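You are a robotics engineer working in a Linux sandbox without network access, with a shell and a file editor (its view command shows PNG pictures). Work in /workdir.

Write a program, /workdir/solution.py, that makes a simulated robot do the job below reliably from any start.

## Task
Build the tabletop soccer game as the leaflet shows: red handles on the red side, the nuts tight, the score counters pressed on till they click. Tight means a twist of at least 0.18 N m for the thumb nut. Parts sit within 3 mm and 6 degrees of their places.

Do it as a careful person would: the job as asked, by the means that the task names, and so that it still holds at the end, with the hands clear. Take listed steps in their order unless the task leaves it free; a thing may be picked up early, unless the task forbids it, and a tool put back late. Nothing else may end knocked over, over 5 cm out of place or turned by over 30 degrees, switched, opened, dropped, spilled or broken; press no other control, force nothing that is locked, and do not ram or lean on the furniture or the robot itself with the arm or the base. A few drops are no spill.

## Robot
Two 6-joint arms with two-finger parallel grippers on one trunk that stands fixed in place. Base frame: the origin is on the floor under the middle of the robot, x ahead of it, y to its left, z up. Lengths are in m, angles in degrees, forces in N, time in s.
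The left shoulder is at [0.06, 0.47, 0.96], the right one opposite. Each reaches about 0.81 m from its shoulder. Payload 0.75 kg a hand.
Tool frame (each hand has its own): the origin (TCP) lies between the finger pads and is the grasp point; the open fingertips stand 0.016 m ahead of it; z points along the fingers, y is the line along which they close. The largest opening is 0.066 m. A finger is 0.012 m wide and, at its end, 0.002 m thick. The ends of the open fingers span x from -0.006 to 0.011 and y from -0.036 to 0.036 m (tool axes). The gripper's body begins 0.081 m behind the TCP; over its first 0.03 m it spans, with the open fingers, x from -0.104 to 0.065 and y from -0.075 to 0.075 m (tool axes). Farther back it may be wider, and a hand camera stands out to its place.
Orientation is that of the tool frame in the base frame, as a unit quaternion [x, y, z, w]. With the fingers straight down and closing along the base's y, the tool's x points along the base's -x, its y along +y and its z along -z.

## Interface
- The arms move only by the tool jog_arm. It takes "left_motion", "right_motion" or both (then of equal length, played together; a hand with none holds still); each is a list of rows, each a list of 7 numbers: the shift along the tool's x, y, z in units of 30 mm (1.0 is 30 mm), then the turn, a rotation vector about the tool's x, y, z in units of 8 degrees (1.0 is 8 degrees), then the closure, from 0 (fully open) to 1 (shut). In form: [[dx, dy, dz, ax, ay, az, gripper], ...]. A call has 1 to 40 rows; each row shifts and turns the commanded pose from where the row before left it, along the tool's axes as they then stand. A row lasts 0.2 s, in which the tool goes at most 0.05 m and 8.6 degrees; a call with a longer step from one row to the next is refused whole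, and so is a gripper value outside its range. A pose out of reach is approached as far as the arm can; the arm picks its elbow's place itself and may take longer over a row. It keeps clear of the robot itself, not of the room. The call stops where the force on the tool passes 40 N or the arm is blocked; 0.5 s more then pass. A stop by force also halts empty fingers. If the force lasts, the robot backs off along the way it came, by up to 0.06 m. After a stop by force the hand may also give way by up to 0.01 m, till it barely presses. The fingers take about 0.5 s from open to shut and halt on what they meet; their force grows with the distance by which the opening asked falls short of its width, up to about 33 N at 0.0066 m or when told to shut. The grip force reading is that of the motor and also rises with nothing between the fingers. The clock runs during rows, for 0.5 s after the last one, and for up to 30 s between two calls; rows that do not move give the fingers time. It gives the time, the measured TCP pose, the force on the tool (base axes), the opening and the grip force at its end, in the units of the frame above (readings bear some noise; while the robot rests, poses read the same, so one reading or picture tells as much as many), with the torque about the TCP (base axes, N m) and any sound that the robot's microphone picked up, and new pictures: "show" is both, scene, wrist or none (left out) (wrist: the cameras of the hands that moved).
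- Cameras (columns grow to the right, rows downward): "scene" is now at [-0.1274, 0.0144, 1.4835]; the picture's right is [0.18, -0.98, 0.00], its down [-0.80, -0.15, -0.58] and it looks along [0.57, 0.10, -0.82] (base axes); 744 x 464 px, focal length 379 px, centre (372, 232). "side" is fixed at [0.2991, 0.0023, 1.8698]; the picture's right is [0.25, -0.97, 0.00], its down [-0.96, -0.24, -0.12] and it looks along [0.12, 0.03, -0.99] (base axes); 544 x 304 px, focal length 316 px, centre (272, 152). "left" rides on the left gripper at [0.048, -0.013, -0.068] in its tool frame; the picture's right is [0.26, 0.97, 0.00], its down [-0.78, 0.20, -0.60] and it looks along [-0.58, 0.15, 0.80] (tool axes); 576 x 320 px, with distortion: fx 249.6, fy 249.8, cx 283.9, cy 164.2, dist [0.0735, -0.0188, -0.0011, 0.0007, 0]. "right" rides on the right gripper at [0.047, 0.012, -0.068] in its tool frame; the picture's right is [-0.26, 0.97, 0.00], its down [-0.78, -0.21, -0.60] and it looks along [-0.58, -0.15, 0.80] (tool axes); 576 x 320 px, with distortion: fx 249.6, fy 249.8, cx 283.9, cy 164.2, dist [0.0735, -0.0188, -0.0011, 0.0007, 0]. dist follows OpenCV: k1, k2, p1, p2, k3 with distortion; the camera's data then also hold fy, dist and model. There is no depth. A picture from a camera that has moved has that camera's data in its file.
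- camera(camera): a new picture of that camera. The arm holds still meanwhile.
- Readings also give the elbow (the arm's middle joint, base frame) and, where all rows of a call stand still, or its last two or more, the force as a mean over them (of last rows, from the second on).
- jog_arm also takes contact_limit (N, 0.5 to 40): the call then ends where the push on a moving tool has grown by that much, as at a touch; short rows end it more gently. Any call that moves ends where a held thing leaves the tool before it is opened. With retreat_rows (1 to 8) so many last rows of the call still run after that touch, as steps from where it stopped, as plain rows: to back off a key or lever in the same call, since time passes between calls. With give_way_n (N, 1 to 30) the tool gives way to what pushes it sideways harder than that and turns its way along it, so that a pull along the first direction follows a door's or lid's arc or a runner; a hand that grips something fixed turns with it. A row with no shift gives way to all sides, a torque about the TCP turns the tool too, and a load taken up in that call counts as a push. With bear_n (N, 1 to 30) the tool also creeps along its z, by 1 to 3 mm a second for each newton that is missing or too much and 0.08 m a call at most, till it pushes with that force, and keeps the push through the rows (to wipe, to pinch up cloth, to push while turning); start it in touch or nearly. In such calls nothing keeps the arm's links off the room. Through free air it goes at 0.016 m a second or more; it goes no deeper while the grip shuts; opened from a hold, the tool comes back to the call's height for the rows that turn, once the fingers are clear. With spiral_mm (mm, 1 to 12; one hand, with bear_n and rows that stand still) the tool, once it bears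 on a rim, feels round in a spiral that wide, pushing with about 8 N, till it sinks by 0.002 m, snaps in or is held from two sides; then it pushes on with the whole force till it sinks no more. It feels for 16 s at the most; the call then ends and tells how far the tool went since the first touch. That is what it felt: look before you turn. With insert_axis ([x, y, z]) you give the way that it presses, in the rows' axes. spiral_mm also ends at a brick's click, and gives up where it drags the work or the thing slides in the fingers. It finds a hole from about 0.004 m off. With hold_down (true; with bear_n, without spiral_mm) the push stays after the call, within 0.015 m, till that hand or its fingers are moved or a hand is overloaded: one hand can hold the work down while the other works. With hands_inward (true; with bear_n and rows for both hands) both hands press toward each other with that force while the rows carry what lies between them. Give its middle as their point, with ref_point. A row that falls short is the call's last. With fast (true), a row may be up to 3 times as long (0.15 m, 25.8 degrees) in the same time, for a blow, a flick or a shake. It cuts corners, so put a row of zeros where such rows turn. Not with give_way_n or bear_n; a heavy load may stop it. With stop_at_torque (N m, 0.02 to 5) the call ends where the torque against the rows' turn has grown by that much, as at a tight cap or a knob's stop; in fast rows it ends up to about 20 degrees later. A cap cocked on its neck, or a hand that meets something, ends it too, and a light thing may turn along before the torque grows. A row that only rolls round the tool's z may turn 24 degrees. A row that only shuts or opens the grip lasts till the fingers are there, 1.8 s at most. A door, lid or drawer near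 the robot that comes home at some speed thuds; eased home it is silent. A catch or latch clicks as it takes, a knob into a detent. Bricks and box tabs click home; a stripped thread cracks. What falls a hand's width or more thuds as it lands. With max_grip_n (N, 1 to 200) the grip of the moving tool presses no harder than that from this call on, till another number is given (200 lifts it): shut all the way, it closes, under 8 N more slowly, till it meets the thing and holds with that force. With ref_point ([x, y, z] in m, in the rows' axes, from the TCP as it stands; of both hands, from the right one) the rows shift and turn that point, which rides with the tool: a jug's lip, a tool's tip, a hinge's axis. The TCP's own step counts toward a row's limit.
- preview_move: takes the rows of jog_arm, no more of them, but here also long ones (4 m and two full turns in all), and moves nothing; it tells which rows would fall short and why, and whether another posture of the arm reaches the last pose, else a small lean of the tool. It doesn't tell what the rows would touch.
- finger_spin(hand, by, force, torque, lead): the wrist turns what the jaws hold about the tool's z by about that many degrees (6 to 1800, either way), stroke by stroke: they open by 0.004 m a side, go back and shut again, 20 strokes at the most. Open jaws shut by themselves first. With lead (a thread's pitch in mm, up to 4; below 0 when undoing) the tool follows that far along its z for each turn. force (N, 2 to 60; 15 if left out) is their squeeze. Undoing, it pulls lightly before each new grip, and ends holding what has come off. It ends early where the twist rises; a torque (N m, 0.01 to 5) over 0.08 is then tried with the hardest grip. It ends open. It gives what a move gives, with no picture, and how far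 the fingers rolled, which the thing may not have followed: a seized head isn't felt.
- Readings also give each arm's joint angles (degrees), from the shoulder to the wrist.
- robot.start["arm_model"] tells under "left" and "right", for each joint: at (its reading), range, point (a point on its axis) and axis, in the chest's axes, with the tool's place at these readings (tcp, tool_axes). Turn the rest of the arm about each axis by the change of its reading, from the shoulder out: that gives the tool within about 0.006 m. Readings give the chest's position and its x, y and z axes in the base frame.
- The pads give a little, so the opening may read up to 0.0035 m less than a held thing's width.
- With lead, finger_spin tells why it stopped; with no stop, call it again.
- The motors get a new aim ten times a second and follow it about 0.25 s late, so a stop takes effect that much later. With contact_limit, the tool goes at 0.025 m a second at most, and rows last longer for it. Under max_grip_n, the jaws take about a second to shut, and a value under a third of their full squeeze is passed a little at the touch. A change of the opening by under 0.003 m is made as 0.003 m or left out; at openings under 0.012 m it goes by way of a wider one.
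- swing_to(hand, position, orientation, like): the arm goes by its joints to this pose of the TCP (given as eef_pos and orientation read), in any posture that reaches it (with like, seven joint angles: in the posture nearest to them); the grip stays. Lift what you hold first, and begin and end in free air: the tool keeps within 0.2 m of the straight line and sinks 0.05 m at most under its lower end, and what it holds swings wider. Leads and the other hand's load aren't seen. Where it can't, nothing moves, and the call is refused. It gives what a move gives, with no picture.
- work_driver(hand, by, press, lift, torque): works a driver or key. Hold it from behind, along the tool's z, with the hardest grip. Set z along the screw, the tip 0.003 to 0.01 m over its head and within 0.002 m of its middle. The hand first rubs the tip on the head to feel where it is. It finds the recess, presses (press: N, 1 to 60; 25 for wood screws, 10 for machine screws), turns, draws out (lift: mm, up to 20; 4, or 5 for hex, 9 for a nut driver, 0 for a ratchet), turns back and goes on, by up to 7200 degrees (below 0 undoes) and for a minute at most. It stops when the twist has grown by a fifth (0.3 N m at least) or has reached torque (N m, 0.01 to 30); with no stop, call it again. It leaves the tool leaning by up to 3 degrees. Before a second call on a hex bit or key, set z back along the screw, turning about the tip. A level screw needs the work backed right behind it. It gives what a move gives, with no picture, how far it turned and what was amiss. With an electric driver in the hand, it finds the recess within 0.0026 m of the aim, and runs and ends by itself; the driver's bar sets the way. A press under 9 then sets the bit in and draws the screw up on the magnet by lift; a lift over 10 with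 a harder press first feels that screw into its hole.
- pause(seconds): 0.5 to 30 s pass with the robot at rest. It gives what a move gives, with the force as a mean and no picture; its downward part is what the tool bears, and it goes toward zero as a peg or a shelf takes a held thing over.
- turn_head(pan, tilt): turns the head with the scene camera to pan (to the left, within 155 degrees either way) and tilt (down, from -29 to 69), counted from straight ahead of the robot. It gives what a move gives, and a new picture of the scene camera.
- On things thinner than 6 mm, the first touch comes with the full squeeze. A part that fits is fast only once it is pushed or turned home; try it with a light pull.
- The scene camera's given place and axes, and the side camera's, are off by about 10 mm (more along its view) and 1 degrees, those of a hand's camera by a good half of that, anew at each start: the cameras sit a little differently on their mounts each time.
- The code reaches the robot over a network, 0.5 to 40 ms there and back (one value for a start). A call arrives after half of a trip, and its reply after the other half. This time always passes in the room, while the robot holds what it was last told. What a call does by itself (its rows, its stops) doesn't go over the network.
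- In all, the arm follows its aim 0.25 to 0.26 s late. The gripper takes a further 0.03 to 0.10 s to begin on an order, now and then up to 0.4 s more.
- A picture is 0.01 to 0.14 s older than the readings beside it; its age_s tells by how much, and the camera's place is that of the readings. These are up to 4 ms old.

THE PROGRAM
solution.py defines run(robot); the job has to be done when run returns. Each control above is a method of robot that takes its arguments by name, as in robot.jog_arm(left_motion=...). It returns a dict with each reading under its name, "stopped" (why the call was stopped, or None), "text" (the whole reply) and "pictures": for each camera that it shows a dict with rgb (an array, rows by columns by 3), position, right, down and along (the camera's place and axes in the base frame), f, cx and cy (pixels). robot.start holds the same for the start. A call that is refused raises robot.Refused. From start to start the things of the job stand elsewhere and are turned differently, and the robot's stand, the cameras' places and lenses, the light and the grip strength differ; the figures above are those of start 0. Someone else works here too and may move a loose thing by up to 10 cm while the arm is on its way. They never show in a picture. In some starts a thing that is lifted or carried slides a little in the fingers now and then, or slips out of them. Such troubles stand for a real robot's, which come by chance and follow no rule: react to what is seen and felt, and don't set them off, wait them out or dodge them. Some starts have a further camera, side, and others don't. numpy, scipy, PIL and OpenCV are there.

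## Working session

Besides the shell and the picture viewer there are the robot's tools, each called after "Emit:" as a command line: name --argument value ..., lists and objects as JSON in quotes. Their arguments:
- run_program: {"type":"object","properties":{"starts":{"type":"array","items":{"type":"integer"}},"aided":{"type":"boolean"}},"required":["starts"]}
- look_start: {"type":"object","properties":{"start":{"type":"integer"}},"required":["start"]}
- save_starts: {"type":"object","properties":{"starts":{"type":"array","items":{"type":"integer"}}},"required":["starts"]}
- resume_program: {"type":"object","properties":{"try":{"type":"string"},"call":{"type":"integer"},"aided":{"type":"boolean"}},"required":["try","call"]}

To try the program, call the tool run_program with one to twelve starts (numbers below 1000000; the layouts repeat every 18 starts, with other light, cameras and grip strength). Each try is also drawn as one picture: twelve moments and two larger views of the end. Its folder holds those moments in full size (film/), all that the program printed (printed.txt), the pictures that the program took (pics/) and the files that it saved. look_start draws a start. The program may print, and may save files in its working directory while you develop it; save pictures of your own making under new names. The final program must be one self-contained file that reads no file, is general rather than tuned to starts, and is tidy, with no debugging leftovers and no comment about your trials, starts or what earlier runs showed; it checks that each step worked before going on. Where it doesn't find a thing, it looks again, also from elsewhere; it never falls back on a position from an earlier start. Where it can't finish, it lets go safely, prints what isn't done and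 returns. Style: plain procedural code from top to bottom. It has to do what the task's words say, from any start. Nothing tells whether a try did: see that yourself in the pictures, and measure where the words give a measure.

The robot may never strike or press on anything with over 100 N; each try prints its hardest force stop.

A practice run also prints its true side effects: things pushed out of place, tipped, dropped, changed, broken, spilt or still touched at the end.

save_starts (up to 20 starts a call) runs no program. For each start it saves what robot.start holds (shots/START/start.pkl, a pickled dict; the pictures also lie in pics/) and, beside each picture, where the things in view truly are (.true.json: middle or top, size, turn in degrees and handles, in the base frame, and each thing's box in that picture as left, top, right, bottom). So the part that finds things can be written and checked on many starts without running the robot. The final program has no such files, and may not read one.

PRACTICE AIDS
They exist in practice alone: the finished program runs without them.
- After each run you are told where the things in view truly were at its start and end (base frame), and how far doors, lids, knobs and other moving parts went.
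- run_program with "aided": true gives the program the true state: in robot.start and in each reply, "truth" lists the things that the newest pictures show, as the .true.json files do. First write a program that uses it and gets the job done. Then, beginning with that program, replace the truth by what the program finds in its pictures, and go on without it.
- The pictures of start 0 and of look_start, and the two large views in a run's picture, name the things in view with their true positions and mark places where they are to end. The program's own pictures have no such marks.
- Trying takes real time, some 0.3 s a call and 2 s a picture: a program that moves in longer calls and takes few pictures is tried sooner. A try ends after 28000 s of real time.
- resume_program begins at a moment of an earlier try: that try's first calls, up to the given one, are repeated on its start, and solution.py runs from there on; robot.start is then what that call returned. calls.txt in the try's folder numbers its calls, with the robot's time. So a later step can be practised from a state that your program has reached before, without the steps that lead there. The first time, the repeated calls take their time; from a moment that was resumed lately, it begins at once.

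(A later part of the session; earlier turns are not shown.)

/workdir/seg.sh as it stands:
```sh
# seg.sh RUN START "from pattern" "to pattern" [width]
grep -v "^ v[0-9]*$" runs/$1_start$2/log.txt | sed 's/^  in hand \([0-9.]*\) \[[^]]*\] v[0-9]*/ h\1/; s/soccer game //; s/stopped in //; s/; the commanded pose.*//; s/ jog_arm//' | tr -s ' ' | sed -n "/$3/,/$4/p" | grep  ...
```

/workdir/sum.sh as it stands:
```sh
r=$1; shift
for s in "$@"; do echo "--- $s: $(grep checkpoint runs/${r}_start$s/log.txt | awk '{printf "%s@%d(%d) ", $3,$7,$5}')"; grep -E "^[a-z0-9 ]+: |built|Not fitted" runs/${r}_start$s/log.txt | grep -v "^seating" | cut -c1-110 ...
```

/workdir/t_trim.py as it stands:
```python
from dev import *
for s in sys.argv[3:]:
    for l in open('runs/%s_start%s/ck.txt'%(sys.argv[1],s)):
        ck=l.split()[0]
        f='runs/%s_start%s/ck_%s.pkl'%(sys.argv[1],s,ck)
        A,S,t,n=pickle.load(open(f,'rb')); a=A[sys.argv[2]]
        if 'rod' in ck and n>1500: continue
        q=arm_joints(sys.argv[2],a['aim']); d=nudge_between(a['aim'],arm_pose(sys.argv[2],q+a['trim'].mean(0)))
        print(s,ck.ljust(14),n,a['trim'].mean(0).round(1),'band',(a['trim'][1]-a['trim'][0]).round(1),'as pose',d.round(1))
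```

```bash
cd /workdir && cat src/e_seeing.py
```

```text
# ---------------------------------------------------------------- finding things

TABLE_RIM = 12 * MM
LEAST_FIT = dict(box=0.4, tray=0.45, goal=0.52, rod=0.3, rail=0.45, counter=0.33, nut=0.43)  # in the head's camera
LEAST_SCORE = dict(box=1.05, tray=0.9, goal=1.2, rod=1.0, rail=1.2, counter=1.0, nut=1.36)   # in a hand's camera
FACES = dict(goal=(0, "z"), nut=(2, "x"))  # the axis that tells the part's front, and that of the half turn which reverses it


def nearest_blur(pixels):
    return min((1, 2, 4, 8), key=lambda blur: abs(np.log(blur / pixels)))


def without_others(view, thing):
    """The view with blanks for the other loose things, and for whatever has the thing's colour on the fixed ones."""
    blank = np.zeros(view["hidden"].shape, np.uint8)
    for other in fixtures(thing) + loose(thing):
        for colour, corners in zip(other["model"]["colours"], other["model"]["corners"]):
            if other["kind"] != "tray" or thing["kind"] == "tray":
                shade(view, blank, apply(inverse(view["T"]) @ other["T"], corners), int(colour == thing["colour"] or not is_fixture(other)))
    layers(view, 1)
    return dict(view, hidden=view["hidden"] | (blank > 0), layers={0: view["layers"][0]})


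def guesses(view, thing, spots):
    """Rough poses at which the thing might rest with its anchor over one of the spots, best first."""
    eye, grain = inverse(view["T"]), thing["grain"] * MM
    hiding = [(other["model"], eye @ other["T"]) for other in fixtures(thing)]
    distance = np.median(apply(eye, spots)[:, 2])
    blur = nearest_blur(0.7 * grain * view["K"][0, 0] / distance)
    coloured = layers(view, blur)[thing["colour"]]
    if thing["kind"] == "tray":
        coloured = cv2.dilate(coloured, np.ones((6 * blur, 6 * blur)))
    found = []
    for rank, rest in enumerate(thing["rests"]):
        anchor = apply(rest, thing["anchor"])
        seeds = spots + UP * anchor[2]
        seeds = seeds[at_pixels(coloured, project(view, apply(eye, seeds))) > 64]
        seeds = seeds[in_sight(view, apply(eye, seeds + UP * 3 * MM), hiding if thing["kind"] != "tray" else ())]
        radius = length(apply(rest, thing["corners"])[:, :2] - anchor[:2]).max()
        count = int(np.ceil(30 * DEG * radius / (1.5 * grain)))
        fine_turns = (np.arange(count) - (count - 1) / 2) * 30 / count
        regions = np.floor(seeds[:, :2] / (0.3 * distance)) @ [1, 1000]
        for region in np.unique(regions):
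            group = seeds[regions == region]
            for yaw in [0] if thing["kind"] == "nut" and abs(rest[2, 2]) > 0.99 else range(0, 360, 30):
                about = turn("z", yaw) @ shift(*-anchor) @ rest
                pattern = template(view, thing["model"], eye @ pose(group.mean(0)) @ about, most=50)
                if pattern is not None:
                    poses = (pose(group)[:, None] @ turn("z", fine_turns) @ about).reshape(-1, 4, 4)
                    fit = rating(view, pattern, eye @ poses, blur)
                    found.append((fit.max(), poses[fit.argmax()], 0.03 * (rank > 0)))
    return [(T, handicap) for _, T, handicap in sorted(found, key=lambda item: item[2] - item[0])]


def find(view, thing, near=None, within=0.04):
    """Poses at which the thing fits the picture, anywhere on the table or near a point, each with its fit; the best first."""
    grain, eye = thing["grain"] * MM, inverse(view["T"])
    spots = np.mgrid[STATE["front"]:STATE["front"] + 0.5:grain, STATE["right"] + 0.03:STATE["left"] - 0.03:grain, :1].reshape(3, -1).T
    spots[:, 2] = heights_of(fixtures(thing))[cells_of(spots)]
    if near is not None:
        spots = spots[length((spots - near)[:, :2]) < within]
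    spots = spots[in_sight(view, apply(eye, spots + UP * 0.02), ())]
    if not len(spots):
        return []
    view = without_others(view, thing)
    tried, found = [], []
    for T, handicap in guesses(view, thing, spots):
        outline_points = apply(T, thing["corners"])
        if len(tried) < 8 and all(np.abs(outline_points - before).max() > 2.5 * grain for before in tried):
            tried.append(outline_points)
            spread = doubt(thing, T, 0.7 * thing["grain"])
            spread[2] *= min(1, 0.2 / (view["T"][2, 3] - TABLE))
            T, fit = search(view, thing["model"], T, spread, blockers(fixtures(thing)), tries=300)
            found.append((T, fit - handicap))
    found.sort(key=lambda item: -item[1])
    if thing["kind"] == "box" and found and found[0][1] > 0:
        T, fit = found[0]
        ends = [T, T @ turn("z", 180)]
        found = [(max(ends, key=lambda T: T[:3, 0] @ STATE["blue end"] if "blue end" in STATE else match(view, thing["model"], T, (), 1500)), fit)]
    return found


def match(view, model, T, hiding, most=400):
    """How well the solid at T fits the picture."""
    eye = inverse(view["T"])
    pattern = template(view, model, eye @ T, [(m, eye @ B) for m, B in hiding], most)
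    return 0.0 if pattern is None else float(rating(view, pattern, (eye @ T)[None], 1)[0])


def nut_signs(view, thing, T):
    """More evidence for a nut at T. Its top may gleam pale round the dark bore.
    A shadow may pass for a nut that is seen edge on, or that reaches into the table."""
    if thing["kind"] != "nut":
        return 0.0
    C, rings = inverse(view["T"]) @ T, np.array([lathe([(z, 0), (z, 6.5)], sides=8) for z in (0, 15)]) * MM
    rgb = between_pixels(view["rgb"], project(view, apply(C, rings)))
    gleam = ramp((rgb[:, 8:].min((1, 2)) - rgb[:, 0].max(1)).max(), 15, 50)
    edge_on = ramp(abs(C[:3, 2] @ C[:3, 3]) / length(C[:3, 3]), 0.45, 0.2)
    return 0.22 * gleam - 0.15 * edge_on - ramp(TABLE - apply(T, thing["corners"])[:, 2].min(), 4 * MM, 24 * MM)


def measure(view, thing, T, spread, hiding, widths=(0.6, 1, 1, 1, 1.5, 2, 3)):
    """The thing's pose near T by a close picture, and a score: the fit plus the share of its edges that are met."""
    model, random, results = thing["model"], np.random.default_rng(0), []
    for width in (0, *widths):
        wider = spread * max(width, 1)
        start = search(view, model, nudged(T, 0.6 * width * spread @ random.standard_normal(6)), wider, hiding)[0] if width else T
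        found, met, _ = refine([view], model, start, wider, hiding, expected=T)
        score, surprise = match(view, model, found, hiding) + met, length(np.linalg.solve(spread, nudge_between(T, found)))
        score += nut_signs(view, thing, found)
        results.append((score - 0.02 * surprise, found, score))
    return max(results, key=lambda result: result[0])[1:]


def least_score(thing):
    """What a close picture has to score. The bar sinks for a thing that keeps being missed."""
    return LEAST_SCORE[thing["kind"]] - 0.04 * min(thing["misses"], 5)


def sample_points(thing, T):
    marks = thing["model"]["p"]
    return apply(T, marks[np.linspace(0, len(marks) - 1, 24).astype(int)])


def share_shown(view, thing, T):
    """The share of the thing at T that the picture shows from near enough."""
    eye = inverse(view["T"])
    points = apply(eye, sample_points(thing, T))
    hiding = [(other["model"], eye @ other["T"]) for other in others(thing) if thing["kind"] not in ("box", "tray")]
    return np.mean(in_sight(view, points, hiding) & (length(points) < 0.3 + length(thing["corners"] - thing["middle"]).max()))


def is_another(view, thing, T):
    """Whether what is seen at T is rather another part of the same kind."""
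    for other in THINGS.values():
        if other is not thing and other["kind"] == thing["kind"] and other["colour"] == thing["colour"]:
            if other["checked"] and other["T"] is not None and length(middle_of(other) - middle_of(thing, T)) < 0.013:
                return True
            if thing["kind"] == "rod" and match(view, other["model"], T, ()) > match(view, thing["model"], T, ()) + 0.03:
                return True
    return False


def way_round(view, thing, T, score):
    """A goal that is turned round, or a nut upside down, looks much the same, so the pictures' votes on that are added up.
    Gives the likelier of the two poses and its score."""
    if thing["kind"] not in FACES or score < least_score(thing) - 0.25:
        return T, score
    face, axis = FACES[thing["kind"]]
    twin = T @ pose(thing["anchor"]) @ turn(axis, 180) @ pose(-thing["anchor"])
    twin, twin_score = measure(view, thing, twin, doubt(thing, twin, 2), blockers(others(thing)), (1,))
    vote = score - nut_signs(view, thing, T) - twin_score + nut_signs(view, thing, twin)
    facing = thing["facing"] + vote * T[:3, face]
    thing["facing"] = facing * min(1, 0.2 / (length(facing) + 1e-9))
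    if abs(score - twin_score) < 0.1 or facing @ T[:3, face] < 0: print("    way round", thing["name"], round(score, 2), round(twin_score, 2), facing @ T[:3, face] >= 0)  # DEV
    return (T, score) if facing @ T[:3, face] >= 0 else (twin, twin_score)


def recognise(view, thing, near, within):
    """Measures the thing where it was, or else searches the close picture round a point. Notes it if it is there; gives the score."""
    hiding, results = blockers(others(thing)), [(None, 0.0)]
    enough = 0.25 if is_fixture(thing) else 0.6

    def consider(T, mm, widths):
        spread = doubt(thing, T, mm)
        if is_fixture(thing):
            T, spread = levelled(T), np.diag([mm, mm, 1, 0.3, 0.3, 0.3 * mm])
        T, score = measure(view, thing, T, spread, hiding, widths)
        if not is_another(view, thing, T):
            results.append((T, score * ramp(share_shown(view, thing, T), 0, enough)))

    if thing["T"] is not None:
        consider(thing["T"], 2 if thing["checked"] else 5, (1, 2))
    if results[-1][1] < least_score(thing) + (0.1 if thing["checked"] else 0.3 if thing["kind"] == "box" else 9):
        if thing["kind"] == "tray" and thing["T"] is not None:
            consider(thing["T"] @ turn("z", 180), 5, (1, 2))
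        else:
            for T, _ in find(view, thing, near, within):
                consider(T, 2, (1,))
        if thing["kind"] == "rod" and THINGS["box"]["T"] is not None:
            T = THINGS["box"]["T"] @ seats_of(thing)[0]
            if length((apply(T, thing["anchor"]) - near)[:2]) < within:
                consider(T, 5, (1, 2))
    T, score = max(results, key=lambda result: result[1])
    if thing["kind"] == "nut" and not thing["fast"] and -0.35 < score - least_score(thing) < 0.1:
        for yaw in range(0, 360, 60):
            consider(pose(middle_of(thing, T)) @ turn("z", yaw) @ turn("y", 35) @ pose(-thing["middle"]), 2, (1,))
    T, score = way_round(view, thing, *max(results, key=lambda result: result[1]))
    if thing["kind"] == "nut" and thing["checked"] and T is not None and length(middle_of(thing, T) - middle_of(thing)) < 5 * MM:
        score += 0.12
    if score > least_score(thing):
        if not thing["checked"] or length(middle_of(thing, T) - middle_of(thing)) > 0.005: print("    seen", thing["name"], round(score, 2), show(T), "" if thing["T"] is None else ((middle_of(thing, T) - middle_of(thing)) / MM).round())  # DEV
        place(thing, T)
        thing["checked"] = True
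    return score


def forget(thing):
    if thing["T"] is not None: print("    forget", thing["name"], show(thing["T"]))  # DEV
    place(thing, None)
    thing["checked"] = False


def take_in(view, *but):
    """Brings what is known up to date with a close picture: things that it should show, and things that are missing."""
    centre = on_plane(view, [view["K"][0, 2], 100], TABLE)
    for thing in THINGS.values():
        if thing["fitted"] or any(thing is other for other in but):
            continue
        if thing["T"] is not None and share_shown(view, thing, thing["T"]) > (0.3 if is_fixture(thing) else 0.7):
            score = recognise(view, thing, apply(thing["T"], thing["anchor"]), 0.035)
            if score < least_score(thing) - 0.25:
                thing["checked"] = False
                if not is_fixture(thing):
                    forget(thing)
        if thing["T"] is None:
            recognise(view, thing, centre, 0.18)


def find_table(view):
    """Notes the table's near and side edges, where the bright top gives way to the dark below."""
    spots = np.moveaxis(np.mgrid[0.1:0.7:2 * MM, -0.9:1.1:2 * MM, TABLE:TABLE + 1], 0, -1)[:, :, 0]
    grey = between_pixels(view["rgb"], project(view, apply(inverse(view["T"]), spots))).min(2)
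    ahead = np.median(grey[:, 275:700], 1)
    front = np.argmax((ahead[10:] - ahead[:-10])[:190]) + 5
    across = np.median(grey[front + 10:front + 110], 0)
    rise = across[10:] - across[:-10]
    STATE.update(front=spots[front, 0, 0] + TABLE_RIM, right=spots[0, np.argmax(rise[:330]) + 5, 1],
                 left=spots[0, np.argmin(rise[700:]) + 705, 1])


def scene_view():
    """A new picture of the head's camera, which stays aimed at the table."""
    view = view_of(STATE["robot"].camera(camera="scene")["pictures"]["scene"])
    view["T"] = STATE.get("head camera", view["T"])
    view["white"] = white_of([view])
    return view


def correct_head_camera(view):
    """Corrects the given pose of the head's camera by the box, whose pose the hands' cameras have measured."""
    box = THINGS["box"]
    spread = np.diag([8, 8, 8, 0.8, 0.8, 0.8])
    spread[:3, 3:] = np.cross(np.eye(3), box["T"][:3, 3] - view["T"][:3, 3]).T * 0.8 * DEG / MM
    seen, _ = (find(view, box, box["T"][:3, 3], 0.07) or [(box["T"], 0)])[0]
    seen, _ = search(view, box["model"], pose(seen[:3, 3], box["T"][:3, :3]), spread / 4)
    seen, _, _ = refine([view], box["model"], seen, spread, expected=box["T"])
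    STATE["head camera"] = view["T"] = box["T"] @ inverse(seen) @ view["T"]


def survey(view, things):
    """Searches a picture of the whole table for these things."""
    for thing in things:
        forget(thing)
        for T, fit in find(view, thing)[:1]:
            if fit > LEAST_FIT[thing["kind"]]:
                place(thing, levelled(T) if is_fixture(thing) else T)
```

```bash
cd /workdir && python t_trim.py 042 right 49 40 36 2>&1 | cut -c1-150; python t_trim.py 042 left 45 37 2>&1 | cut -c1-150; grep -l refused runs/04*/log.txt runs/039*/log.txt
```

```text
49 cal            41 [-0.  -0.   0.2 -0.1 -0.2  0. ] band [-0.   0.  -0.2  0.4 -0.3  0.1] as pose [ 0.1 -0.2 -0.8 -0.1 -0.1 -0. ]
49 stock          75 [-0.1  0.   0.1  0.1 -0.2 -0.1] band [-0.4 -0.1 -0.2 -0.1 -0.5 -0.2] as pose [ 0.8 -1.  -0.3  0.1 -0.  -0.1]
49 box            135 [-0.1  0.2  0.   0.1 -0.1 -0.2] band [-0.3 -0.2  0.1 -0.2 -0.4 -0.4] as pose [ 0.4  0.  -0.9  0.1  0.1  0.1]
49 blue_goal      186 [ 0.1  0.1  0.2 -0.2 -0.4  0.1] band [-0.1 -0.3 -0.9 -0.3 -0.7 -0.3] as pose [ 0.4  0.3 -1.4  0.  -0.2  0. ]
49 red_goal       268 [-0.1 -0.2  0.6 -0.1 -0.7 -0.1] band [-0.2 -0.2 -0.4  0.  -0.6  0.2] as pose [-0.3 -0.8 -2.2 -0.1 -0.2  0. ]
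49 red_keeper_rod 300 [-0.1 -0.2  0.6 -0.1 -0.7 -0.1] band [-0.2 -0.2 -0.4  0.  -0.6  0.2] as pose [-0.3 -0.8 -2.2 -0.1 -0.2  0. ]
49 blue_keeper_rod 340 [-0.1 -0.1  0.4 -0.  -0.4 -0.2] band [-0.2 -0.3 -0.6  0.  -0.4  0.1] as pose [ 1.1 -0.9 -0.9  0.  -0.1  0.2]
49 blue_striker_rod 381 [-0.1 -0.1  0.2 -0.  -0.3 -0.1] band [-0.2 -0.3 -0.3  0.  -0.6  0. ] as pose [ 0.  -0.6 -0.4 -0.1 -0.2  0. ]
49 red_striker_rod 419 [-0.1 -0.1  0.2 -0.  -0.3 -0.1] band [-0.2 -0.3 -0.3  0.  -0.6  0. ] as pose [ 0.  -0.6 -0.4 -0.1 -0.2  0. ]
49 rail_2         460 [-0.2 -0.1  0.2  0.1 -0.4 -0.3] band [-0.3 -0.1 -0.6 -0.4 -0.1 -0.2] as pose [ 0.5 -0.6 -0.4  0.1 -0.4  0.1]
49 rail_1         532 [-0.1 -0.1  0.4 -0.1 -0.5 -0.2] band [-0.3 -0.1 -0.4 -0.3 -0.5 -0.1] as pose [-0.1 -0.8 -1.5 -0.1 -0.2  0.1]
49 nut_2          835 [-0.  -0.2  0.4 -0.1 -0.5 -0.2] band [-0.5 -0.4 -0.4 -0.2 -0.8 -0.3] as pose [-0.1 -0.6 -0.9 -0.2 -0.3  0.1]
49 nut_1          1282 [-0.3 -1.1  2.  -0.  -1.6 -0.7] band [-0.5  0.5  0.6 -0.5 -0.7 -0.1] as pose [-3.3 -1.2 -5.7 -0.1 -0.7  0.5]
49 nut_4          1627 [-0.1 -0.7  2.1  0.  -1.5 -0.5] band [-0.7 -0.2  0.4 -0.2  0.4  0.4] as pose [-3.7 -0.2 -8.1 -0.  -0.   0.4]
49 nut_3          2013 [-0.4 -0.4  1.4 -0.8 -0.8  0.2] band [-0.8  0.3  0.4 -0.4  1.   0.1] as pose [-3.3 -4.1 -5.8 -0.8  0.3 -0.5]
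49 blue_counter   2071 [-0.2 -0.8  1.8 -0.2 -1.3 -0.2] band [-0.7 -0.1 -0.3 -0.3 -0.   0.9] as pose [-3.3 -1.4 -6.2 -0.2 -0.2  0. ]
40 cal            39 [ 0.   0.3 -0.4 -0.2  0.2  0.3] band [ 0.  -0.4 -0.6  0.5 -0.3 -0.3] as pose [ 1.3 -0.9  1.  -0.2  0.1 -0.2]
40 stock          71 [-0.1  0.3 -0.3  0.1  0.  -0.1] band [-0.  -0.1 -0.4  0.4 -0.3 -0.4] as pose [ 1.2  0.3 -0.7  0.   0.1 -0. ]
40 box            161 [ 0.   0.4 -0.4 -0.1 -0.  -0.1] band [ 0.1 -0.2 -0.4 -0.2 -0.2 -0.2] as pose [ 2.  -0.2  0.2 -0.   0.   0.2]
40 blue_goal      209 [-0.1  0.4 -0.5  0.   0.1 -0. ] band [ 0.1  0.3 -0.5 -0.3 -0.4 -0.2] as pose [ 2.   1.4 -0.6  0.  -0.  -0. ]
40 red_goal       285 [ 0.3  0.5 -0.4 -0.1  0.   0.4] band [ 0.1 -0.5 -0.7  0.1 -0.2 -0.7] as pose [ 2.1  0.6  0.2 -0.   0.1 -0.1]
40 red_keeper_rod 322 [ 0.3  0.5 -0.4 -0.1  0.   0.4] band [ 0.1 -0.5 -0.7  0.1 -0.2 -0.7] as pose [ 2.1  0.6  0.2 -0.   0.1 -0.1]
40 blue_keeper_rod 360 [ 0.2  0.4 -0.3  0.   0.   0.3] band [ 0.2 -0.4 -0.5  0.1 -0.2 -0.8] as pose [-0.7  2.  -1.6 -0.   0.1 -0.1]
40 blue_striker_rod 400 [ 0.3  0.4 -0.5 -0.1  0.2  0.3] band [ 0.5 -0.9 -0.9  0.2 -0.1 -1. ] as pose [-1.7  2.3 -0.8 -0.1  0.  -0.1]
40 red_striker_rod 438 [ 0.4  0.3 -0.4 -0.1  0.2  0.6] band [ 0.6 -0.9 -1.1  0.2 -0.  -1.3] as pose [ 1.5  1.2  0.7 -0.1  0.1 -0.2]
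40 rail_1         499 [ 0.3  0.1 -0.3 -0.1  0.   0.2] band [ 0.5 -0.3 -0.7 -0.5 -0.4 -1.1] as pose [ 1.3  0.6  0.9 -0.1 -0.1  0. ]
40 rail_2         553 [ 0.   0.3 -0.3  0.2  0.1 -0. ] band [-0.1 -0.2 -0.9  0.3 -0.5 -0.3] as pose [-0.4  0.9 -1.5 -0.   0.2 -0. ]
40 nut_2          843 [ 0.1  0.2 -0.5  0.1  0.4  0.3] band [ 0.1 -0.2 -0.7 -0.1 -0.2 -0.4] as pose [ 0.8  0.9  2.1  0.1  0.1 -0.1]
40 nut_1          1128 [ 0.   0.6 -0.6  0.   0.2  0.2] band [-0.1 -0.2 -0.4 -0.1  0.  -0.5] as pose [ 1.2  1.6 -1.8 -0.1  0.2 -0.2]
40 nut_3          1471 [-0.   0.9 -1.7  0.1  0.9  0.1] band [-0.   0.5  0.4 -0.4  0.6 -0.5] as pose [ 4.3 -0.2  5.5  0.1  0.1 -0.2]
40 nut_4          1821 [-0.   1.  -1.1  0.1  0.6  0.5] band [ 0.1 -0.4 -0.1 -0.4 -0.2 -0.8] as pose [ 3.4  0.1  2.   0.2  0.4 -0.5]
40 blue_counter   1866 [-0.1  0.6 -0.8  0.1  0.2  0.2] band [-0.1 -0.  -0.7 -0.3 -0.4 -0.4] as pose [ 2.6  2.1  0.1  0.1  0.1 -0.3]
36 cal            40 [-0.1  0.  -0.1  0.1 -0.1 -0.1] band [-0.1 -0.3 -0.4  0.3 -0.4 -0. ] as pose [ 0.7 -0.   0.3  0.1 -0.1  0. ]
36 stock          90 [ 0.1 -0.1  0.2  0.3 -0.1 -0.1] band [-0.2 -0.3 -0.8  0.1 -0.1 -0. ] as pose [-1.   1.8  0.3  0.2  0.1  0.1]
36 box            261 [ 0.1 -0.2  0.2  0.1 -0.   0.1] band [-0.4 -0.4 -0.7 -0.1 -0.1 -0.7] as pose [-1.2 -0.   0.6  0.1  0.1 -0. ]
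36 red_goal       313 [ 0.3 -0.   0.4  0.1 -0.3  0.5] band [-0.1 -0.1 -0.  -0.2 -0.1 -0.3] as pose [-3.1  1.1 -2.   0.1  0.2 -0.2]
36 blue_goal      405 [ 0.   0.   0.1  0.1 -0.2  0.1] band [-0.2 -0.4 -0.6 -0.1  0.2  0. ] as pose [ 0.3  0.3 -0.7  0.1 -0.  -0.1]
36 rail_2         606 [ 0.2  0.1 -0.1 -0.4 -0.1  0.6] band [ 0.1 -0.1 -0.5 -0.6 -0.1 -0.8] as pose [-1.   1.3  0.1  0.1 -0.1 -0.2]
36 rail_1         644 [ 0.1  0.2 -0.1 -0.3  0.1  0.4] band [-0.1 -0.  -0.1 -0.6 -0.5 -0.5] as pose [-0.2  0.4 -1.3 -0.2  0.1 -0.2]
36 nut_2          985 [ 0.1  0.1 -0.3  0.1  0.1  0.3] band [-0.  -0.3 -0.6 -0.   0.1 -0.3] as pose [ 0.8  0.4  1.   0.1 -0.  -0.2]
36 nut_1          1419 [-0.1  0.3  0.2  0.3 -0.4 -0.2] band [-0.1 -0.4 -0.5 -0.1  0.3 -0.2] as pose [ 1.1  0.3 -2.5  0.3  0.1  0.1]
36 nut_3          1763 [-0.1  0.6 -0.3  0.5 -0.3 -0.2] band [-0.2 -0.3 -0.9 -0.2 -0.2 -0.4] as pose [ 3.1  0.8 -0.8  0.5 -0.   0.1]
36 nut_4          2143 [-0.1  0.6 -0.1 -0.1 -0.6  0.3] band [-0.2  0.1 -0.5 -0.8 -0.1 -0.5] as pose [ 3.2 -1.2 -1.6 -0.1 -0.1 -0.4]
36 red_counter    2223 [-0.1  0.5 -0.2  0.6 -0.5 -0.6] band [-0.1  0.2 -0.7 -0.5 -0.2 -0.2] as pose [ 1.5  2.2 -2.6  0.5  0.1  0.2]
36 blue_counter   2334 [-0.2  0.7 -0.3  0.4 -0.7 -0. ] band [-0.2  0.1 -1.2 -0.5  0.  -0.7] as pose [ 4.9 -0.1 -1.6  0.3 -0.3 -0.2]
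45 cal            42 [-0.2  0.1 -0.1  0.2 -0.1 -0.6] band [ 0.   0.3 -0.2 -0.  -0.4  0.4] as pose [ 1.  -0.3  0.   0.1 -0.1  0.4]
45 stock          74 [-0.3 -0.   0.1  0.3 -0.3 -0.4] band [-0.2  0.1 -0.4 -0.  -0.4  0.7] as pose [ 0.8 -0.2 -0.5  0.3 -0.2  0.1]
45 box            131 [-0.1 -0.  -0.1  0.2 -0.2 -0.3] band [ 0.1  0.  -0.5 -0.1 -0.1  0.6] as pose [ 0.6 -0.7  0.9 -0.1 -0.3  0.1]
45 blue_goal      180 [-0.2  0.  -0.1  0.2 -0.2 -0.4] band [ 0.1  0.1 -0.5 -0.1 -0.   0.6] as pose [ 0.9  0.2  0.3  0.2 -0.2  0.2]
45 red_goal       261 [-0.   0.3 -0.3  0.  -0.1 -0.2] band [-0.1  0.4 -0.2 -0.3 -0.6 -0.5] as pose [ 0.8 -0.9 -1.6  0.  -0.1  0.1]
45 rail_2         445 [-0.1  0.  -0.   0.2 -0.2  0. ] band [-0.2  0.2 -0.4 -0.1  0.1 -0.3] as pose [ 0.2 -0.5 -0.8  0.1 -0.2 -0. ]
45 rail_1         523 [ 0.   0.  -0.  -0.  -0.4 -0. ] band [-0.2  0.3 -0.2 -0.2 -0.2 -0.5] as pose [ 0.2 -1.2 -0.2 -0.3  0.1 -0.2]
45 nut_1          825 [ 0.   0.3 -0.1  0.  -0.3 -0. ] band [-0.1  0.2 -0.5 -0.3 -0.1 -0.4] as pose [ 0.8 -1.2 -1.6 -0.2 -0.1 -0. ]
45 nut_2          1307 [ 0.   0.2 -0.2 -0.1 -0.1 -0.1] band [-0.2  0.1 -0.8 -0.2 -0.5 -0.5] as pose [ 0.4 -1.6 -0.4 -0.2  0.   0.1]
45 nut_4          1646 [-0.2  0.1 -0.3 -0.1 -0.1 -0.2] band [-0.   0.3 -0.6 -0.1 -0.1 -0.4] as pose [-0.9 -2.2  0.4 -0.3  0.   0. ]
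45 nut_3          1980 [-0.1  0.2 -0.4 -0.4  0.1 -0.2] band [-0.2  0.5 -0.3 -0.3 -0.3 -0.5] as pose [ 0.  -2.3  0.2 -0.4  0.1  0.2]
45 blue_counter   2089 [-0.2  0.  -0.3 -0.2  0.1 -0.1] band [ 0.2  0.1 -0.8  0.1  0.1  0.2] as pose [ 1.  -1.5  1.3 -0.2 -0.2 -0. ]
45 red_counter    2331 [-0.2  0.  -0.2 -0.2  0.1 -0.3] band [-0.2  0.6 -0.3 -0.1 -0.3 -0. ] as pose [ 0.1 -2.2  1.1 -0.2  0.1  0.2]
37 cal            40 [-0.1  0.1 -0.1  0.2 -0.1 -0.3] band [ 0.1 -0.3 -0.3 -0.1 -0.3 -0. ] as pose [ 0.7  0.3  0.1  0.2 -0.1  0.1]
37 stock          69 [-0.  -0.2  0.1 -0.  -0.2 -0.2] band [-0.1 -0.3 -0.3 -0.  -0.1  0. ] as pose [-0.2 -0.3 -0.1 -0.  -0.2  0.2]
37 box            157 [-0.1 -0.2  0.  -0.   0.  -0.3] band [-0.1 -0.3 -0.7 -0.2  0.2 -0.2] as pose [-0.7  0.1  0.9 -0.2  0.   0.2]
37 blue_goal      206 [-0.  -0.2  0.1  0.  -0.  -0.1] band [-0.1 -0.3 -0.7 -0.2  0.3 -0.4] as pose [-0.3 -0.1  0.3  0.  -0.1  0.1]
37 red_goal       347 [ 0.   0.5  0.1  0.4 -0.3 -0.2] band [-0.1 -0.  -0.5 -0.  -0.7 -0.2] as pose [ 0.7  1.2 -4.5  0.5  0.1  0.1]
37 rail_1         579 [ 0.1  0.   0.2 -0.1  0.   0. ] band [-0.2 -0.  -0.1  0.3 -0.6 -0.3] as pose [-0.7 -0.2 -1.1 -0.1  0.2  0. ]
37 rail_2         651 [ 0.2 -0.1  0.4 -0.1 -0.  -0. ] band [-0.3 -0.   0.3  0.3 -0.6 -0.5] as pose [-1.8  0.1 -1.8 -0.1  0.3  0.2]
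37 nut_2          931 [ 0.2 -0.1  0.4 -0.1 -0.  -0. ] band [-0.3 -0.   0.3  0.3 -0.6 -0.5] as pose [-1.8  0.1 -1.8 -0.1  0.3  0.2]
37 nut_1          1223 [ 0.2 -0.1  0.4 -0.1 -0.  -0. ] band [-0.3 -0.   0.3  0.3 -0.6 -0.5] as pose [-1.8  0.1 -1.8 -0.1  0.3  0.2]
37 nut_4          1535 [ 0.1  0.   0.2 -0.1 -0.   0.1] band [-0.2  0.1 -0.3  0.1 -0.6 -0.4] as pose [-0.5 -0.1 -1.2 -0.2  0.2 -0. ]
37 nut_3          1860 [ 0.   0.1  0.7 -0.1 -0.5 -0.1] band [-0.2 -0.  -0.4 -0.3 -0.9 -0.2] as pose [-1.2  1.2 -4.6  0.1  0.3 -0. ]
37 blue_counter   1981 [ 0.1  0.1  0.6  0.1 -0.3  0.1] band [-0.3  0.   0.2 -0.5 -0.9 -0.3] as pose [-1.1  0.8 -3.2  0.   0.4  0. ]
37 red_counter    2084 [-0.1  0.2  0.6 -0.6 -0.4  0. ] band [-0.2  0.3 -0.4 -0.1 -0.2 -0.1] as pose [-2.8  0.6 -5.3  0.2  0.7 -0.1]
```

```bash
cd /workdir && ls runs/042_start49 | grep -v view_ | head -40; head -30 runs/042_start49/calls.txt; sh sum.sh 042 36 47 39 50 45 49 53 37 38 40 51 52 | cut -c1-400
```

```text
calls.txt
ck.txt
ck_blue_counter.pkl
ck_blue_goal.pkl
ck_blue_keeper_rod.pkl
ck_blue_striker_rod.pkl
ck_box.pkl
ck_cal.pkl
ck_nut_1.pkl
ck_nut_2.pkl
ck_nut_3.pkl
ck_nut_4.pkl
ck_rail_1.pkl
ck_rail_2.pkl
ck_red_goal.pkl
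ck_red_keeper_rod.pkl
ck_red_striker_rod.pkl
ck_stock.pkl
film
film.png
log.txt
pics
printed.txt
solution.py
1 0.8 s swing_to
2 1.5 s swing_to
3 6.5 s jog_arm
4 10.7 s jog_arm
5 11.8 s turn_head
6 11.8 s camera
7 21.5 s jog_arm
8 22.6 s jog_arm
9 23.3 s jog_arm
10 31.9 s jog_arm
11 33.4 s jog_arm
12 34.1 s jog_arm
13 38.9 s jog_arm
14 39.6 s jog_arm
15 43.2 s jog_arm
16 43.9 s jog_arm
17 49.1 s jog_arm
18 49.8 s jog_arm
19 58.2 s jog_arm
20 58.9 s jog_arm
21 62.8 s jog_arm
22 63.5 s jog_arm
23 72.1 s jog_arm
24 73.0 s jog_arm
25 91.0 s jog_arm
26 93.3 s jog_arm
27 94.0 s jog_arm
28 100.2 s jog_arm
29 100.9 s jog_arm
30 104.1 s jog_arm
--- 36: cal@138(40) stock@356(90) box@708(261) red_goal@796(313) blue_goal@962(405) blue_keeper_rod@1040(442) red_keeper_rod@1153(490) red_striker_rod@1243(531) blue_striker_rod@1314(565) rail_2@1395(606) rail_1@1465(644) nut_2@1896(985) nut_1@2483(1419) nut_3@2926(1763) nut_4@3471(2143) red_counter@3635(2223) blue_counter@3856(2334) red_keeper_rod@3949(2368) blue_keeper_rod@3965(2372) red_striker
      1 The game is built.
--- 47: cal@138(39) stock@261(65) box@544(210) blue_goal@636(260) red_goal@772(335) red_keeper_rod@841(368) blue_keeper_rod@927(405) blue_striker_rod@1013(440) red_striker_rod@1098(483) rail_2@1193(529) rail_1@1285(574) nut_2@1708(894) nut_4@2067(1182) nut_3@2429(1472) nut_1@2867(1806) red_counter@3049(1885) blue_counter@3265(1992) red_keeper_rod@3280(1996) blue_keeper_rod@3294(2000) red_striker_r
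      1 box: the arm was stopped: stopped in row 1 (right hand): the held thing left the tool; the commanded pose is n
      1 The game is built.
--- 39: cal@137(41) stock@459(128) box@563(189) red_goal@649(240) blue_goal@806(319) blue_keeper_rod@889(355) red_keeper_rod@984(396) red_striker_rod@1074(436) blue_striker_rod@1153(472) rail_2@1234(513) rail_1@1316(557) nut_1@1696(866) nut_2@2054(1160) nut_3@2471(1483) nut_4@2898(1804) blue_counter@3064(1882) red_counter@3303(1992) red_keeper_rod@3372(2017) blue_keeper_rod@3379(2020) red_striker_
      1 The game is built.
--- 50: cal@140(40) stock@238(60) box@343(119) blue_goal@426(168) red_goal@565(247) red_keeper_rod@643(285) blue_keeper_rod@732(324) red_striker_rod@813(362) blue_striker_rod@897(398) rail_2@975(439) rail_1@1050(478) nut_1@1432(778) nut_3@1793(1072) nut_2@2201(1385) nut_4@2604(1691) red_counter@2757(1771) blue_counter@2962(1871) red_keeper_rod@2980(1876) blue_keeper_rod@2998(1880) red_striker_rod@
      1 The game is built.
--- 45: cal@138(42) stock@282(74) box@383(131) blue_goal@468(180) red_goal@611(261) red_keeper_rod@683(293) blue_keeper_rod@774(332) blue_striker_rod@866(372) red_striker_rod@938(405) rail_2@1021(445) rail_1@1188(523) nut_1@1555(825) nut_2@2177(1307) nut_4@2614(1646) nut_3@3046(1980) blue_counter@3271(2089) red_counter@3805(2331) red_keeper_rod@3814(2334) blue_keeper_rod@3821(2337) red_striker_rod
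      3 red counter: the fingers don't get down beside it
      1 The game is built.
--- 49: cal@137(41) stock@296(75) box@409(135) blue_goal@498(186) red_goal@642(268) red_keeper_rod@711(300) blue_keeper_rod@803(340) blue_striker_rod@896(381) red_striker_rod@971(419) rail_2@1059(460) rail_1@1211(532) nut_2@1589(835) nut_1@2172(1282) nut_4@2650(1627) nut_3@3247(2013) blue_counter@3363(2071) 
      1 nut 4: it isn't where it was
      1 nut 3: no grasp reaches it
      5 red counter: the fingers don't get down beside it
      1 red counter: the fingers haven't closed on it
      4 red counter: the fingers don't get down beside it
      1 red counter: the fingers haven't closed on it
      1 red counter: it isn't to be seen
      1 Not fitted: red counter
--- 53: cal@139(41) stock@353(92) box@540(185) blue_goal@636(237) red_goal@791(318) red_keeper_rod@874(358) blue_keeper_rod@967(398) blue_striker_rod@1054(438) red_striker_rod@1137(477) rail_2@1219(516) rail_1@1310(561) nut_2@1680(855) nut_4@2197(1232) nut_1@2630(1560) nut_3@3133(1926) blue_counter@3298(2005) red_counter@3524(2112) red_keeper_rod@3532(2115) blue_keeper_rod@3539(2118) red_striker_r
      1 The game is built.
--- 37: cal@138(40) stock@272(69) box@448(157) blue_goal@536(206) red_goal@844(347) red_keeper_rod@921(383) blue_keeper_rod@1009(424) red_striker_rod@1098(464) blue_striker_rod@1180(501) rail_1@1354(579) rail_2@1506(651) nut_2@1838(931) nut_1@2190(1223) nut_4@2575(1535) nut_3@2999(1860) blue_counter@3240(1981) red_counter@3434(2084) red_keeper_rod@3443(2087) blue_keeper_rod@3458(2091) red_striker_
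      2 red goal: no grasp reaches it
      1 red goal: the arm was stopped: stopped in row 6 (right hand): the force on the tool passed its limit at 40 N (
      1 rail 1: the arm was stopped: stopped in row 16 (right hand): the held thing left the tool; the commanded pose 
      1 blue counter: the arm was stopped: stopped in row 15 (right hand): the held thing left the tool; the commanded
      1 The game is built.
--- 38: cal@129(39) stock@273(77) box@389(137) blue_goal@490(189) red_goal@624(265) red_keeper_rod@708(305) blue_keeper_rod@798(345) red_striker_rod@874(381) blue_striker_rod@952(417) rail_2@1046(460) rail_1@1200(532) nut_2@1615(858) nut_1@1992(1158) nut_3@2465(1521) nut_4@2892(1847) blue_counter@3067(1929) red_counter@3230(2015) red_keeper_rod@3238(2018) blue_keeper_rod@3247(2021) red_striker_rod
      1 The game is built.
--- 40: cal@132(39) stock@255(71) box@439(161) blue_goal@523(209) red_goal@661(285) red_keeper_rod@736(322) blue_keeper_rod@823(360) blue_striker_rod@920(400) red_striker_rod@1002(438) rail_1@1141(499) rail_2@1242(553) nut_2@1603(843) nut_1@1945(1128) nut_3@2382(1471) nut_4@2840(1821) blue_counter@2931(1866) 
      1 rail 1: the fingers haven't closed on it
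      1 nut 4: the fingers don't get down beside it
     12 red counter: no grasp reaches it
      1 Not fitted: red counter
--- 51: cal@132(39) stock@246(68) box@431(156) blue_goal@517(206) red_goal@653(282) red_keeper_rod@730(318) blue_keeper_rod@816(354) blue_striker_rod@901(394) red_striker_rod@975(429) rail_2@1061(472) rail_1@1165(520) nut_2@1538(831) nut_1@1901(1129) nut_4@2310(1455) nut_3@2739(1781) blue_counter@2894(1858) red_counter@3106(1964) red_keeper_rod@3116(1967) blue_keeper_rod@3131(1971) red_striker_rod
      1 nut 4: the arm was stopped: a row fell short
      1 The game is built.
--- 52: cal@142(41) stock@261(70) box@442(171) blue_goal@587(266) red_goal@729(346) red_keeper_rod@814(386) blue_keeper_rod@909(425) red_striker_rod@984(460) blue_striker_rod@1060(495) rail_1@1147(539) rail_2@1221(575) nut_3@1625(892) nut_2@1991(1197) nut_4@2398(1518) nut_1@2794(1828) blue_counter@2970(1912) red_counter@3194(2018) red_keeper_rod@3204(2021) blue_keeper_rod@3221(2025) red_striker_ro
      1 box: the arm was stopped: stopped in row 1 (left hand): the held thing left the tool; the commanded pose is no
      1 nut 3: it isn't where it was
      1 The game is built.
```

```bash
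cd /workdir && sh seg.sh 042 40 "checkpoint blue_counter" "Not fitted" 170 | head -40; echo; sh seg.sh 042 49 "checkpoint blue_counter" "Not fitted" 150 | grep -E "plan|down|hover" | head -40; echo;  sh seg.sh 042 45 "checkpoint blue_counter" "checkpoint red_counter" 150 | grep -E "plan|down|hover" | head -40
```

```text
== checkpoint blue_counter call 1866 clock 2931.8 cpu 351
look red counter 1.25 (365.7 -226.5 755.5 yaw 138.0 tilt 90.8)
seating red counter: across 386.1 above -79.5
plan red counter right 10.0 0.0 9 10 w60 (391.9 -251.3 755.2 yaw -29.9 tilt 90.0) False
 hover 1.15 [ 0.5 -1.3 0.1 -0.4 -0.6 0.2]
 down [-2.1 -0.3 -1.1 -0.2 0.2 0.1] [-3.0, -1.1, -0.8]
 shut 0.0595 [0.3, 0.7, 0.2]
 h1.08 feel 0.3/1 1.0/2 0.7/3 1.4/5 2.9/9 drift [0.1 0.5]
 set down 4.3
 TRUE 1889 red score counter [ 0.36 -0.25 0.76] -174.0 90 moved 39
look red counter 1.27 (391.8 -251.1 755.2 yaw -166.5 tilt 90.6)
 seen box 1.53 (384.3 17.5 740.2 yaw -91.0 tilt 0.1) [ 2. -1. 0.]
look box 1.53 (384.3 17.5 740.2 yaw -91.0 tilt 0.1)
seating red counter: across 429.5 above -79.2
plan red counter right 6.2 0.0 31 60 w60 (465.8 43.1 820.0 yaw 179.0 tilt 0.0) False
 hover 1.32 [-1.7 0.9 0.2 -1.4 0.8 -0.2]
 down [ 1.3 0.8 0.9 0.2 -0.3 -0.4] [1.0, -1.6, -0.1]
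 shut 0.0593 [-0.4, -1.6, 1.7]
 h1.06 feel 1.2/2 0.4/3 1.1/2 1.9/2 1.4/2 1.9/2 2.8/4 4.3/4 drift [ 2.5 -0.5]
 set down 5.3
 TRUE 1926 red score counter [ 0.48 -0.01 0.75] 151.0 90 moved 199
look red counter 0.7 (465.8 43.1 820.0 yaw 179.0 tilt 0.0)
 seen box 1.6 (384.5 18.5 740.0 yaw -91.0 tilt 0.3) [-0. 1. -0.]
 seen red counter 1.13 (481.3 -8.2 748.5 yaw 144.1 tilt 96.1) [ 29. -55. -87.]
look red counter 1.13 (481.3 -8.2 748.5 yaw 144.1 tilt 96.1)
 seen red counter 1.16 (480.2 -6.5 747.0 yaw 104.6 tilt 94.9) [-1. 1. -1.]
look red counter 1.16 (480.2 -6.5 747.0 yaw 104.6 tilt 94.9)
seating red counter: across 209.0 above -88.4
plan red counter left inf inf 95 0 w60 (385.1 161.7 814.0 yaw 89.1 tilt 0.0) True
 shove [1. 0. 0.] 160.0603073792141
red counter: no grasp reaches it
look red counter 1.14 (480.9 -7.3 745.4 yaw 80.8 tilt 91.2)
 seen box 1.47 (383.5 17.4 739.4 yaw -91.0 tilt 0.1) [ 1. -0. -1.]
seating red counter: across 209.4 above -88.2
plan red counter left inf inf 91 0 w60 (386.0 161.4 814.0 yaw 89.0 tilt 0.0) True
 shove [ 0.87 -0.5 0. ] 120.06165071583399
red counter: no grasp reaches it
look red counter 1.27 (481.5 -7.2 744.9 yaw -119.1 tilt 90.1)
 seen box 1.59 (384.5 17.4 740.7 yaw -90.9 tilt 0.1) [1. 0. 1.]
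look box 1.59 (384.5 17.4 740.7 yaw -90.9 tilt 0.1)

plan red counter right 9.8 0.2 13 20 w60 (414.0 -233.4 752.6 yaw -31.7 tilt 90.0) False
 hover 1.08 [-0.7 -1.3 0.9 -0.6 0. -0.5]
 down [ 5.5 1.2 12.7 0.4 -0.8 0.2] [-5.7, -9.9, 20.6]
red counter: the fingers don't get down beside it
plan red counter right 10.0 0.2 17 30 w60 (414.9 -207.3 756.7 yaw -31.7 tilt 90.0) False
 hover 1.25 [-0.7 2. -0.5 3.2 1.3 1.3]
 down [ 7.1 -0.3 12.2 0.8 -0.8 -0.1] [-3.2, -10.0, 18.7]
red counter: the fingers don't get down beside it
plan red counter right 11.2 0.5 30 20 w28 (414.0 -205.6 756.7 yaw 177.1 tilt 90.0) False
 hover 1.16 [ 0.5 -0.2 0.9 -0.8 -0.3 -0.7]
 down [ 2. 2.1 3.5 0.4 -0.6 -0.4] [-1.2, -2.4, 0.5]
 set down 5.2
plan red counter right 5.4 0.0 37 50 w60 (493.1 5.3 820.0 yaw 177.3 tilt 0.0) False
 hover 1.2 [ 0.7 -0.7 -2.4 2.1 -3.5 -0.7]
 down [ 1.9 10.7 11.5 1.2 -2.3 1. ] [-4.1, 1.2, 8.2]
red counter: the fingers don't get down beside it
plan red counter right 6.7 0.0 53 40 w60 (491.7 7.0 820.0 yaw -2.9 tilt 0.0) False
 hover 0.99 [ 1.7 -0.8 -1.6 2.7 1.7 0.2]
 down [ 0.9 8.8 13.7 1. -2.1 1.2] [-11.9, -0.4, 18.0]
red counter: the fingers don't get down beside it
plan red counter right 7.6 0.0 40 50 w60 (492.6 5.0 820.0 yaw -2.8 tilt 0.0) False
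 hover 1.27 [-0.4 -0.1 -0.2 -1.3 -1. -0.4]
 down [ 1.3 8.3 13.3 0.4 -1.8 1.4] [-9.3, 0.4, 16.2]
red counter: the fingers don't get down beside it
plan red counter right 8.5 0.0 51 40 w60 (493.1 5.2 820.0 yaw 177.3 tilt 0.0) False
 hover 1.03 [ 1.5 -0.8 -0.3 -2.6 -0.6 -2.2]
 down [ 0.4 4. 0.9 0.6 -0.2 0.3] [0.0, 1.6, -0.8]
plan red counter right 9.1 0.0 41 50 w60 (493.0 5.8 820.0 yaw 177.2 tilt 0.0) False
 hover 1.15 [-0.4 2.1 -3.7 8.3 -0.9 5.3]
 down [ 3.6 8. 11.9 0.4 -1.9 1.3] [-9.9, -2.6, 12.9]
red counter: the fingers don't get down beside it
plan red counter right 8.4 0.0 42 50 w60 (492.8 5.5 820.0 yaw 177.2 tilt 0.0) False
 hover 1.16 [-0.6 -0.1 -2.4 4.6 1.6 2.2]
 down [ 8.2 7.3 14.9 0.5 -2.4 1.2] [-4.1, -1.2, 13.3]
red counter: the fingers don't get down beside it
plan red counter right 9.7 0.0 6 0 w60 (443.2 -181.7 756.2 yaw -31.7 tilt 90.0) False
 hover 1.12 [ 0.3 -0.3 -1.6 5.7 2.5 2.7]
 down [ 3.5 4.4 12.8 1.1 -1. -1. ] [-9.2, -4.8, 16.1]
red counter: the fingers don't get down beside it
plan red counter right 10.3 0.0 11 10 w60 (404.6 -138.1 756.1 yaw 58.3 tilt 90.0) False

plan red counter right 12.2 0.1 10 0 w60 (396.3 -200.8 755.7 yaw -91.9 tilt 90.0) False
 hover 1.29 [ 3. -0.1 -0.4 -1.3 -1.6 0.5]
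 down [ 0.2 0.7 0.9 -0.2 -0.1 -0. ] [1.1, 2.3, 0.1]
 set down 4.7
plan red counter left 7.7 0.0 50 40 w60 (489.7 133.4 820.0 yaw -3.0 tilt 0.0) False
 hover 1.02 [ 1. -3.2 0.1 1.2 -2.3 -0.4]
 down [-0. -2.6 6.9 -0.5 -0.2 0. ] [2.5, -5.1, -0.3]
red counter: the fingers don't get down beside it
plan red counter left 9.9 0.0 50 40 w60 (488.9 129.9 820.0 yaw -3.0 tilt 0.0) False
 hover 1.02 [-0.1 -2.6 0.5 0.5 -0.9 -0.1]
 down [ 2. -2. 6.2 -0.4 -0.3 0.1] [1.9, -2.7, -0.8]
red counter: the fingers don't get down beside it
plan red counter left 11.6 0.0 49 40 w60 (489.2 129.3 820.0 yaw -3.0 tilt 0.0) False
 hover 0.99 [ 0.4 -2.8 0.4 0.1 -1.1 -0.6]
 down [ 1.1 -1.3 5.7 -0.4 0.1 0.1] [-5.3, 9.8, 2.6]
red counter: the fingers don't get down beside it
plan red counter right 13.0 0.0 1 0 w60 (408.8 -109.7 755.9 yaw -32.0 tilt 90.0) False
 hover 1.25 [-0.8 -1.1 -0.4 0.5 -2.3 0.3]
 down [ 0.8 0.8 1.7 0.2 -0.1 0.1] [-2.3, -1.7, -0.5]
 set down 4.6
plan red counter right 9.6 0.0 51 40 w60 (418.9 -164.1 747.5 yaw -93.1 tilt 0.0) False
 hover 1.05 [-0.4 -0.4 0.5 -0.6 0.1 -0.5]
 down [ 0.6 1. -0.1 0.2 -0.2 -0.1] [-1.6, -1.2, -0.9]
 set down 6.8
plan red counter right 4.7 0.0 39 40 w16 (485.8 75.9 820.0 yaw 176.9 tilt 0.0) False
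 hover 1.27 [ 1.2 -0.1 1.9 -0.7 -3.1 -0.1]
 down [-0.3 1. -0.4 0.1 -0.6 0.2] [0.5, 0.9, 1.0]
 set down 5.0
plan red counter left 0.1 0.0 10 10 w16 (416.2 277.3 814.0 yaw 86.7 tilt 0.0) True
 hover 1.25 [-1.3 1.7 -1. -1. -2.8 -0.9]
 down [-0.1 -0.3 -0.1 -0.3 -0.1 -0. ] [2.7, -1.5, -0.7]
```

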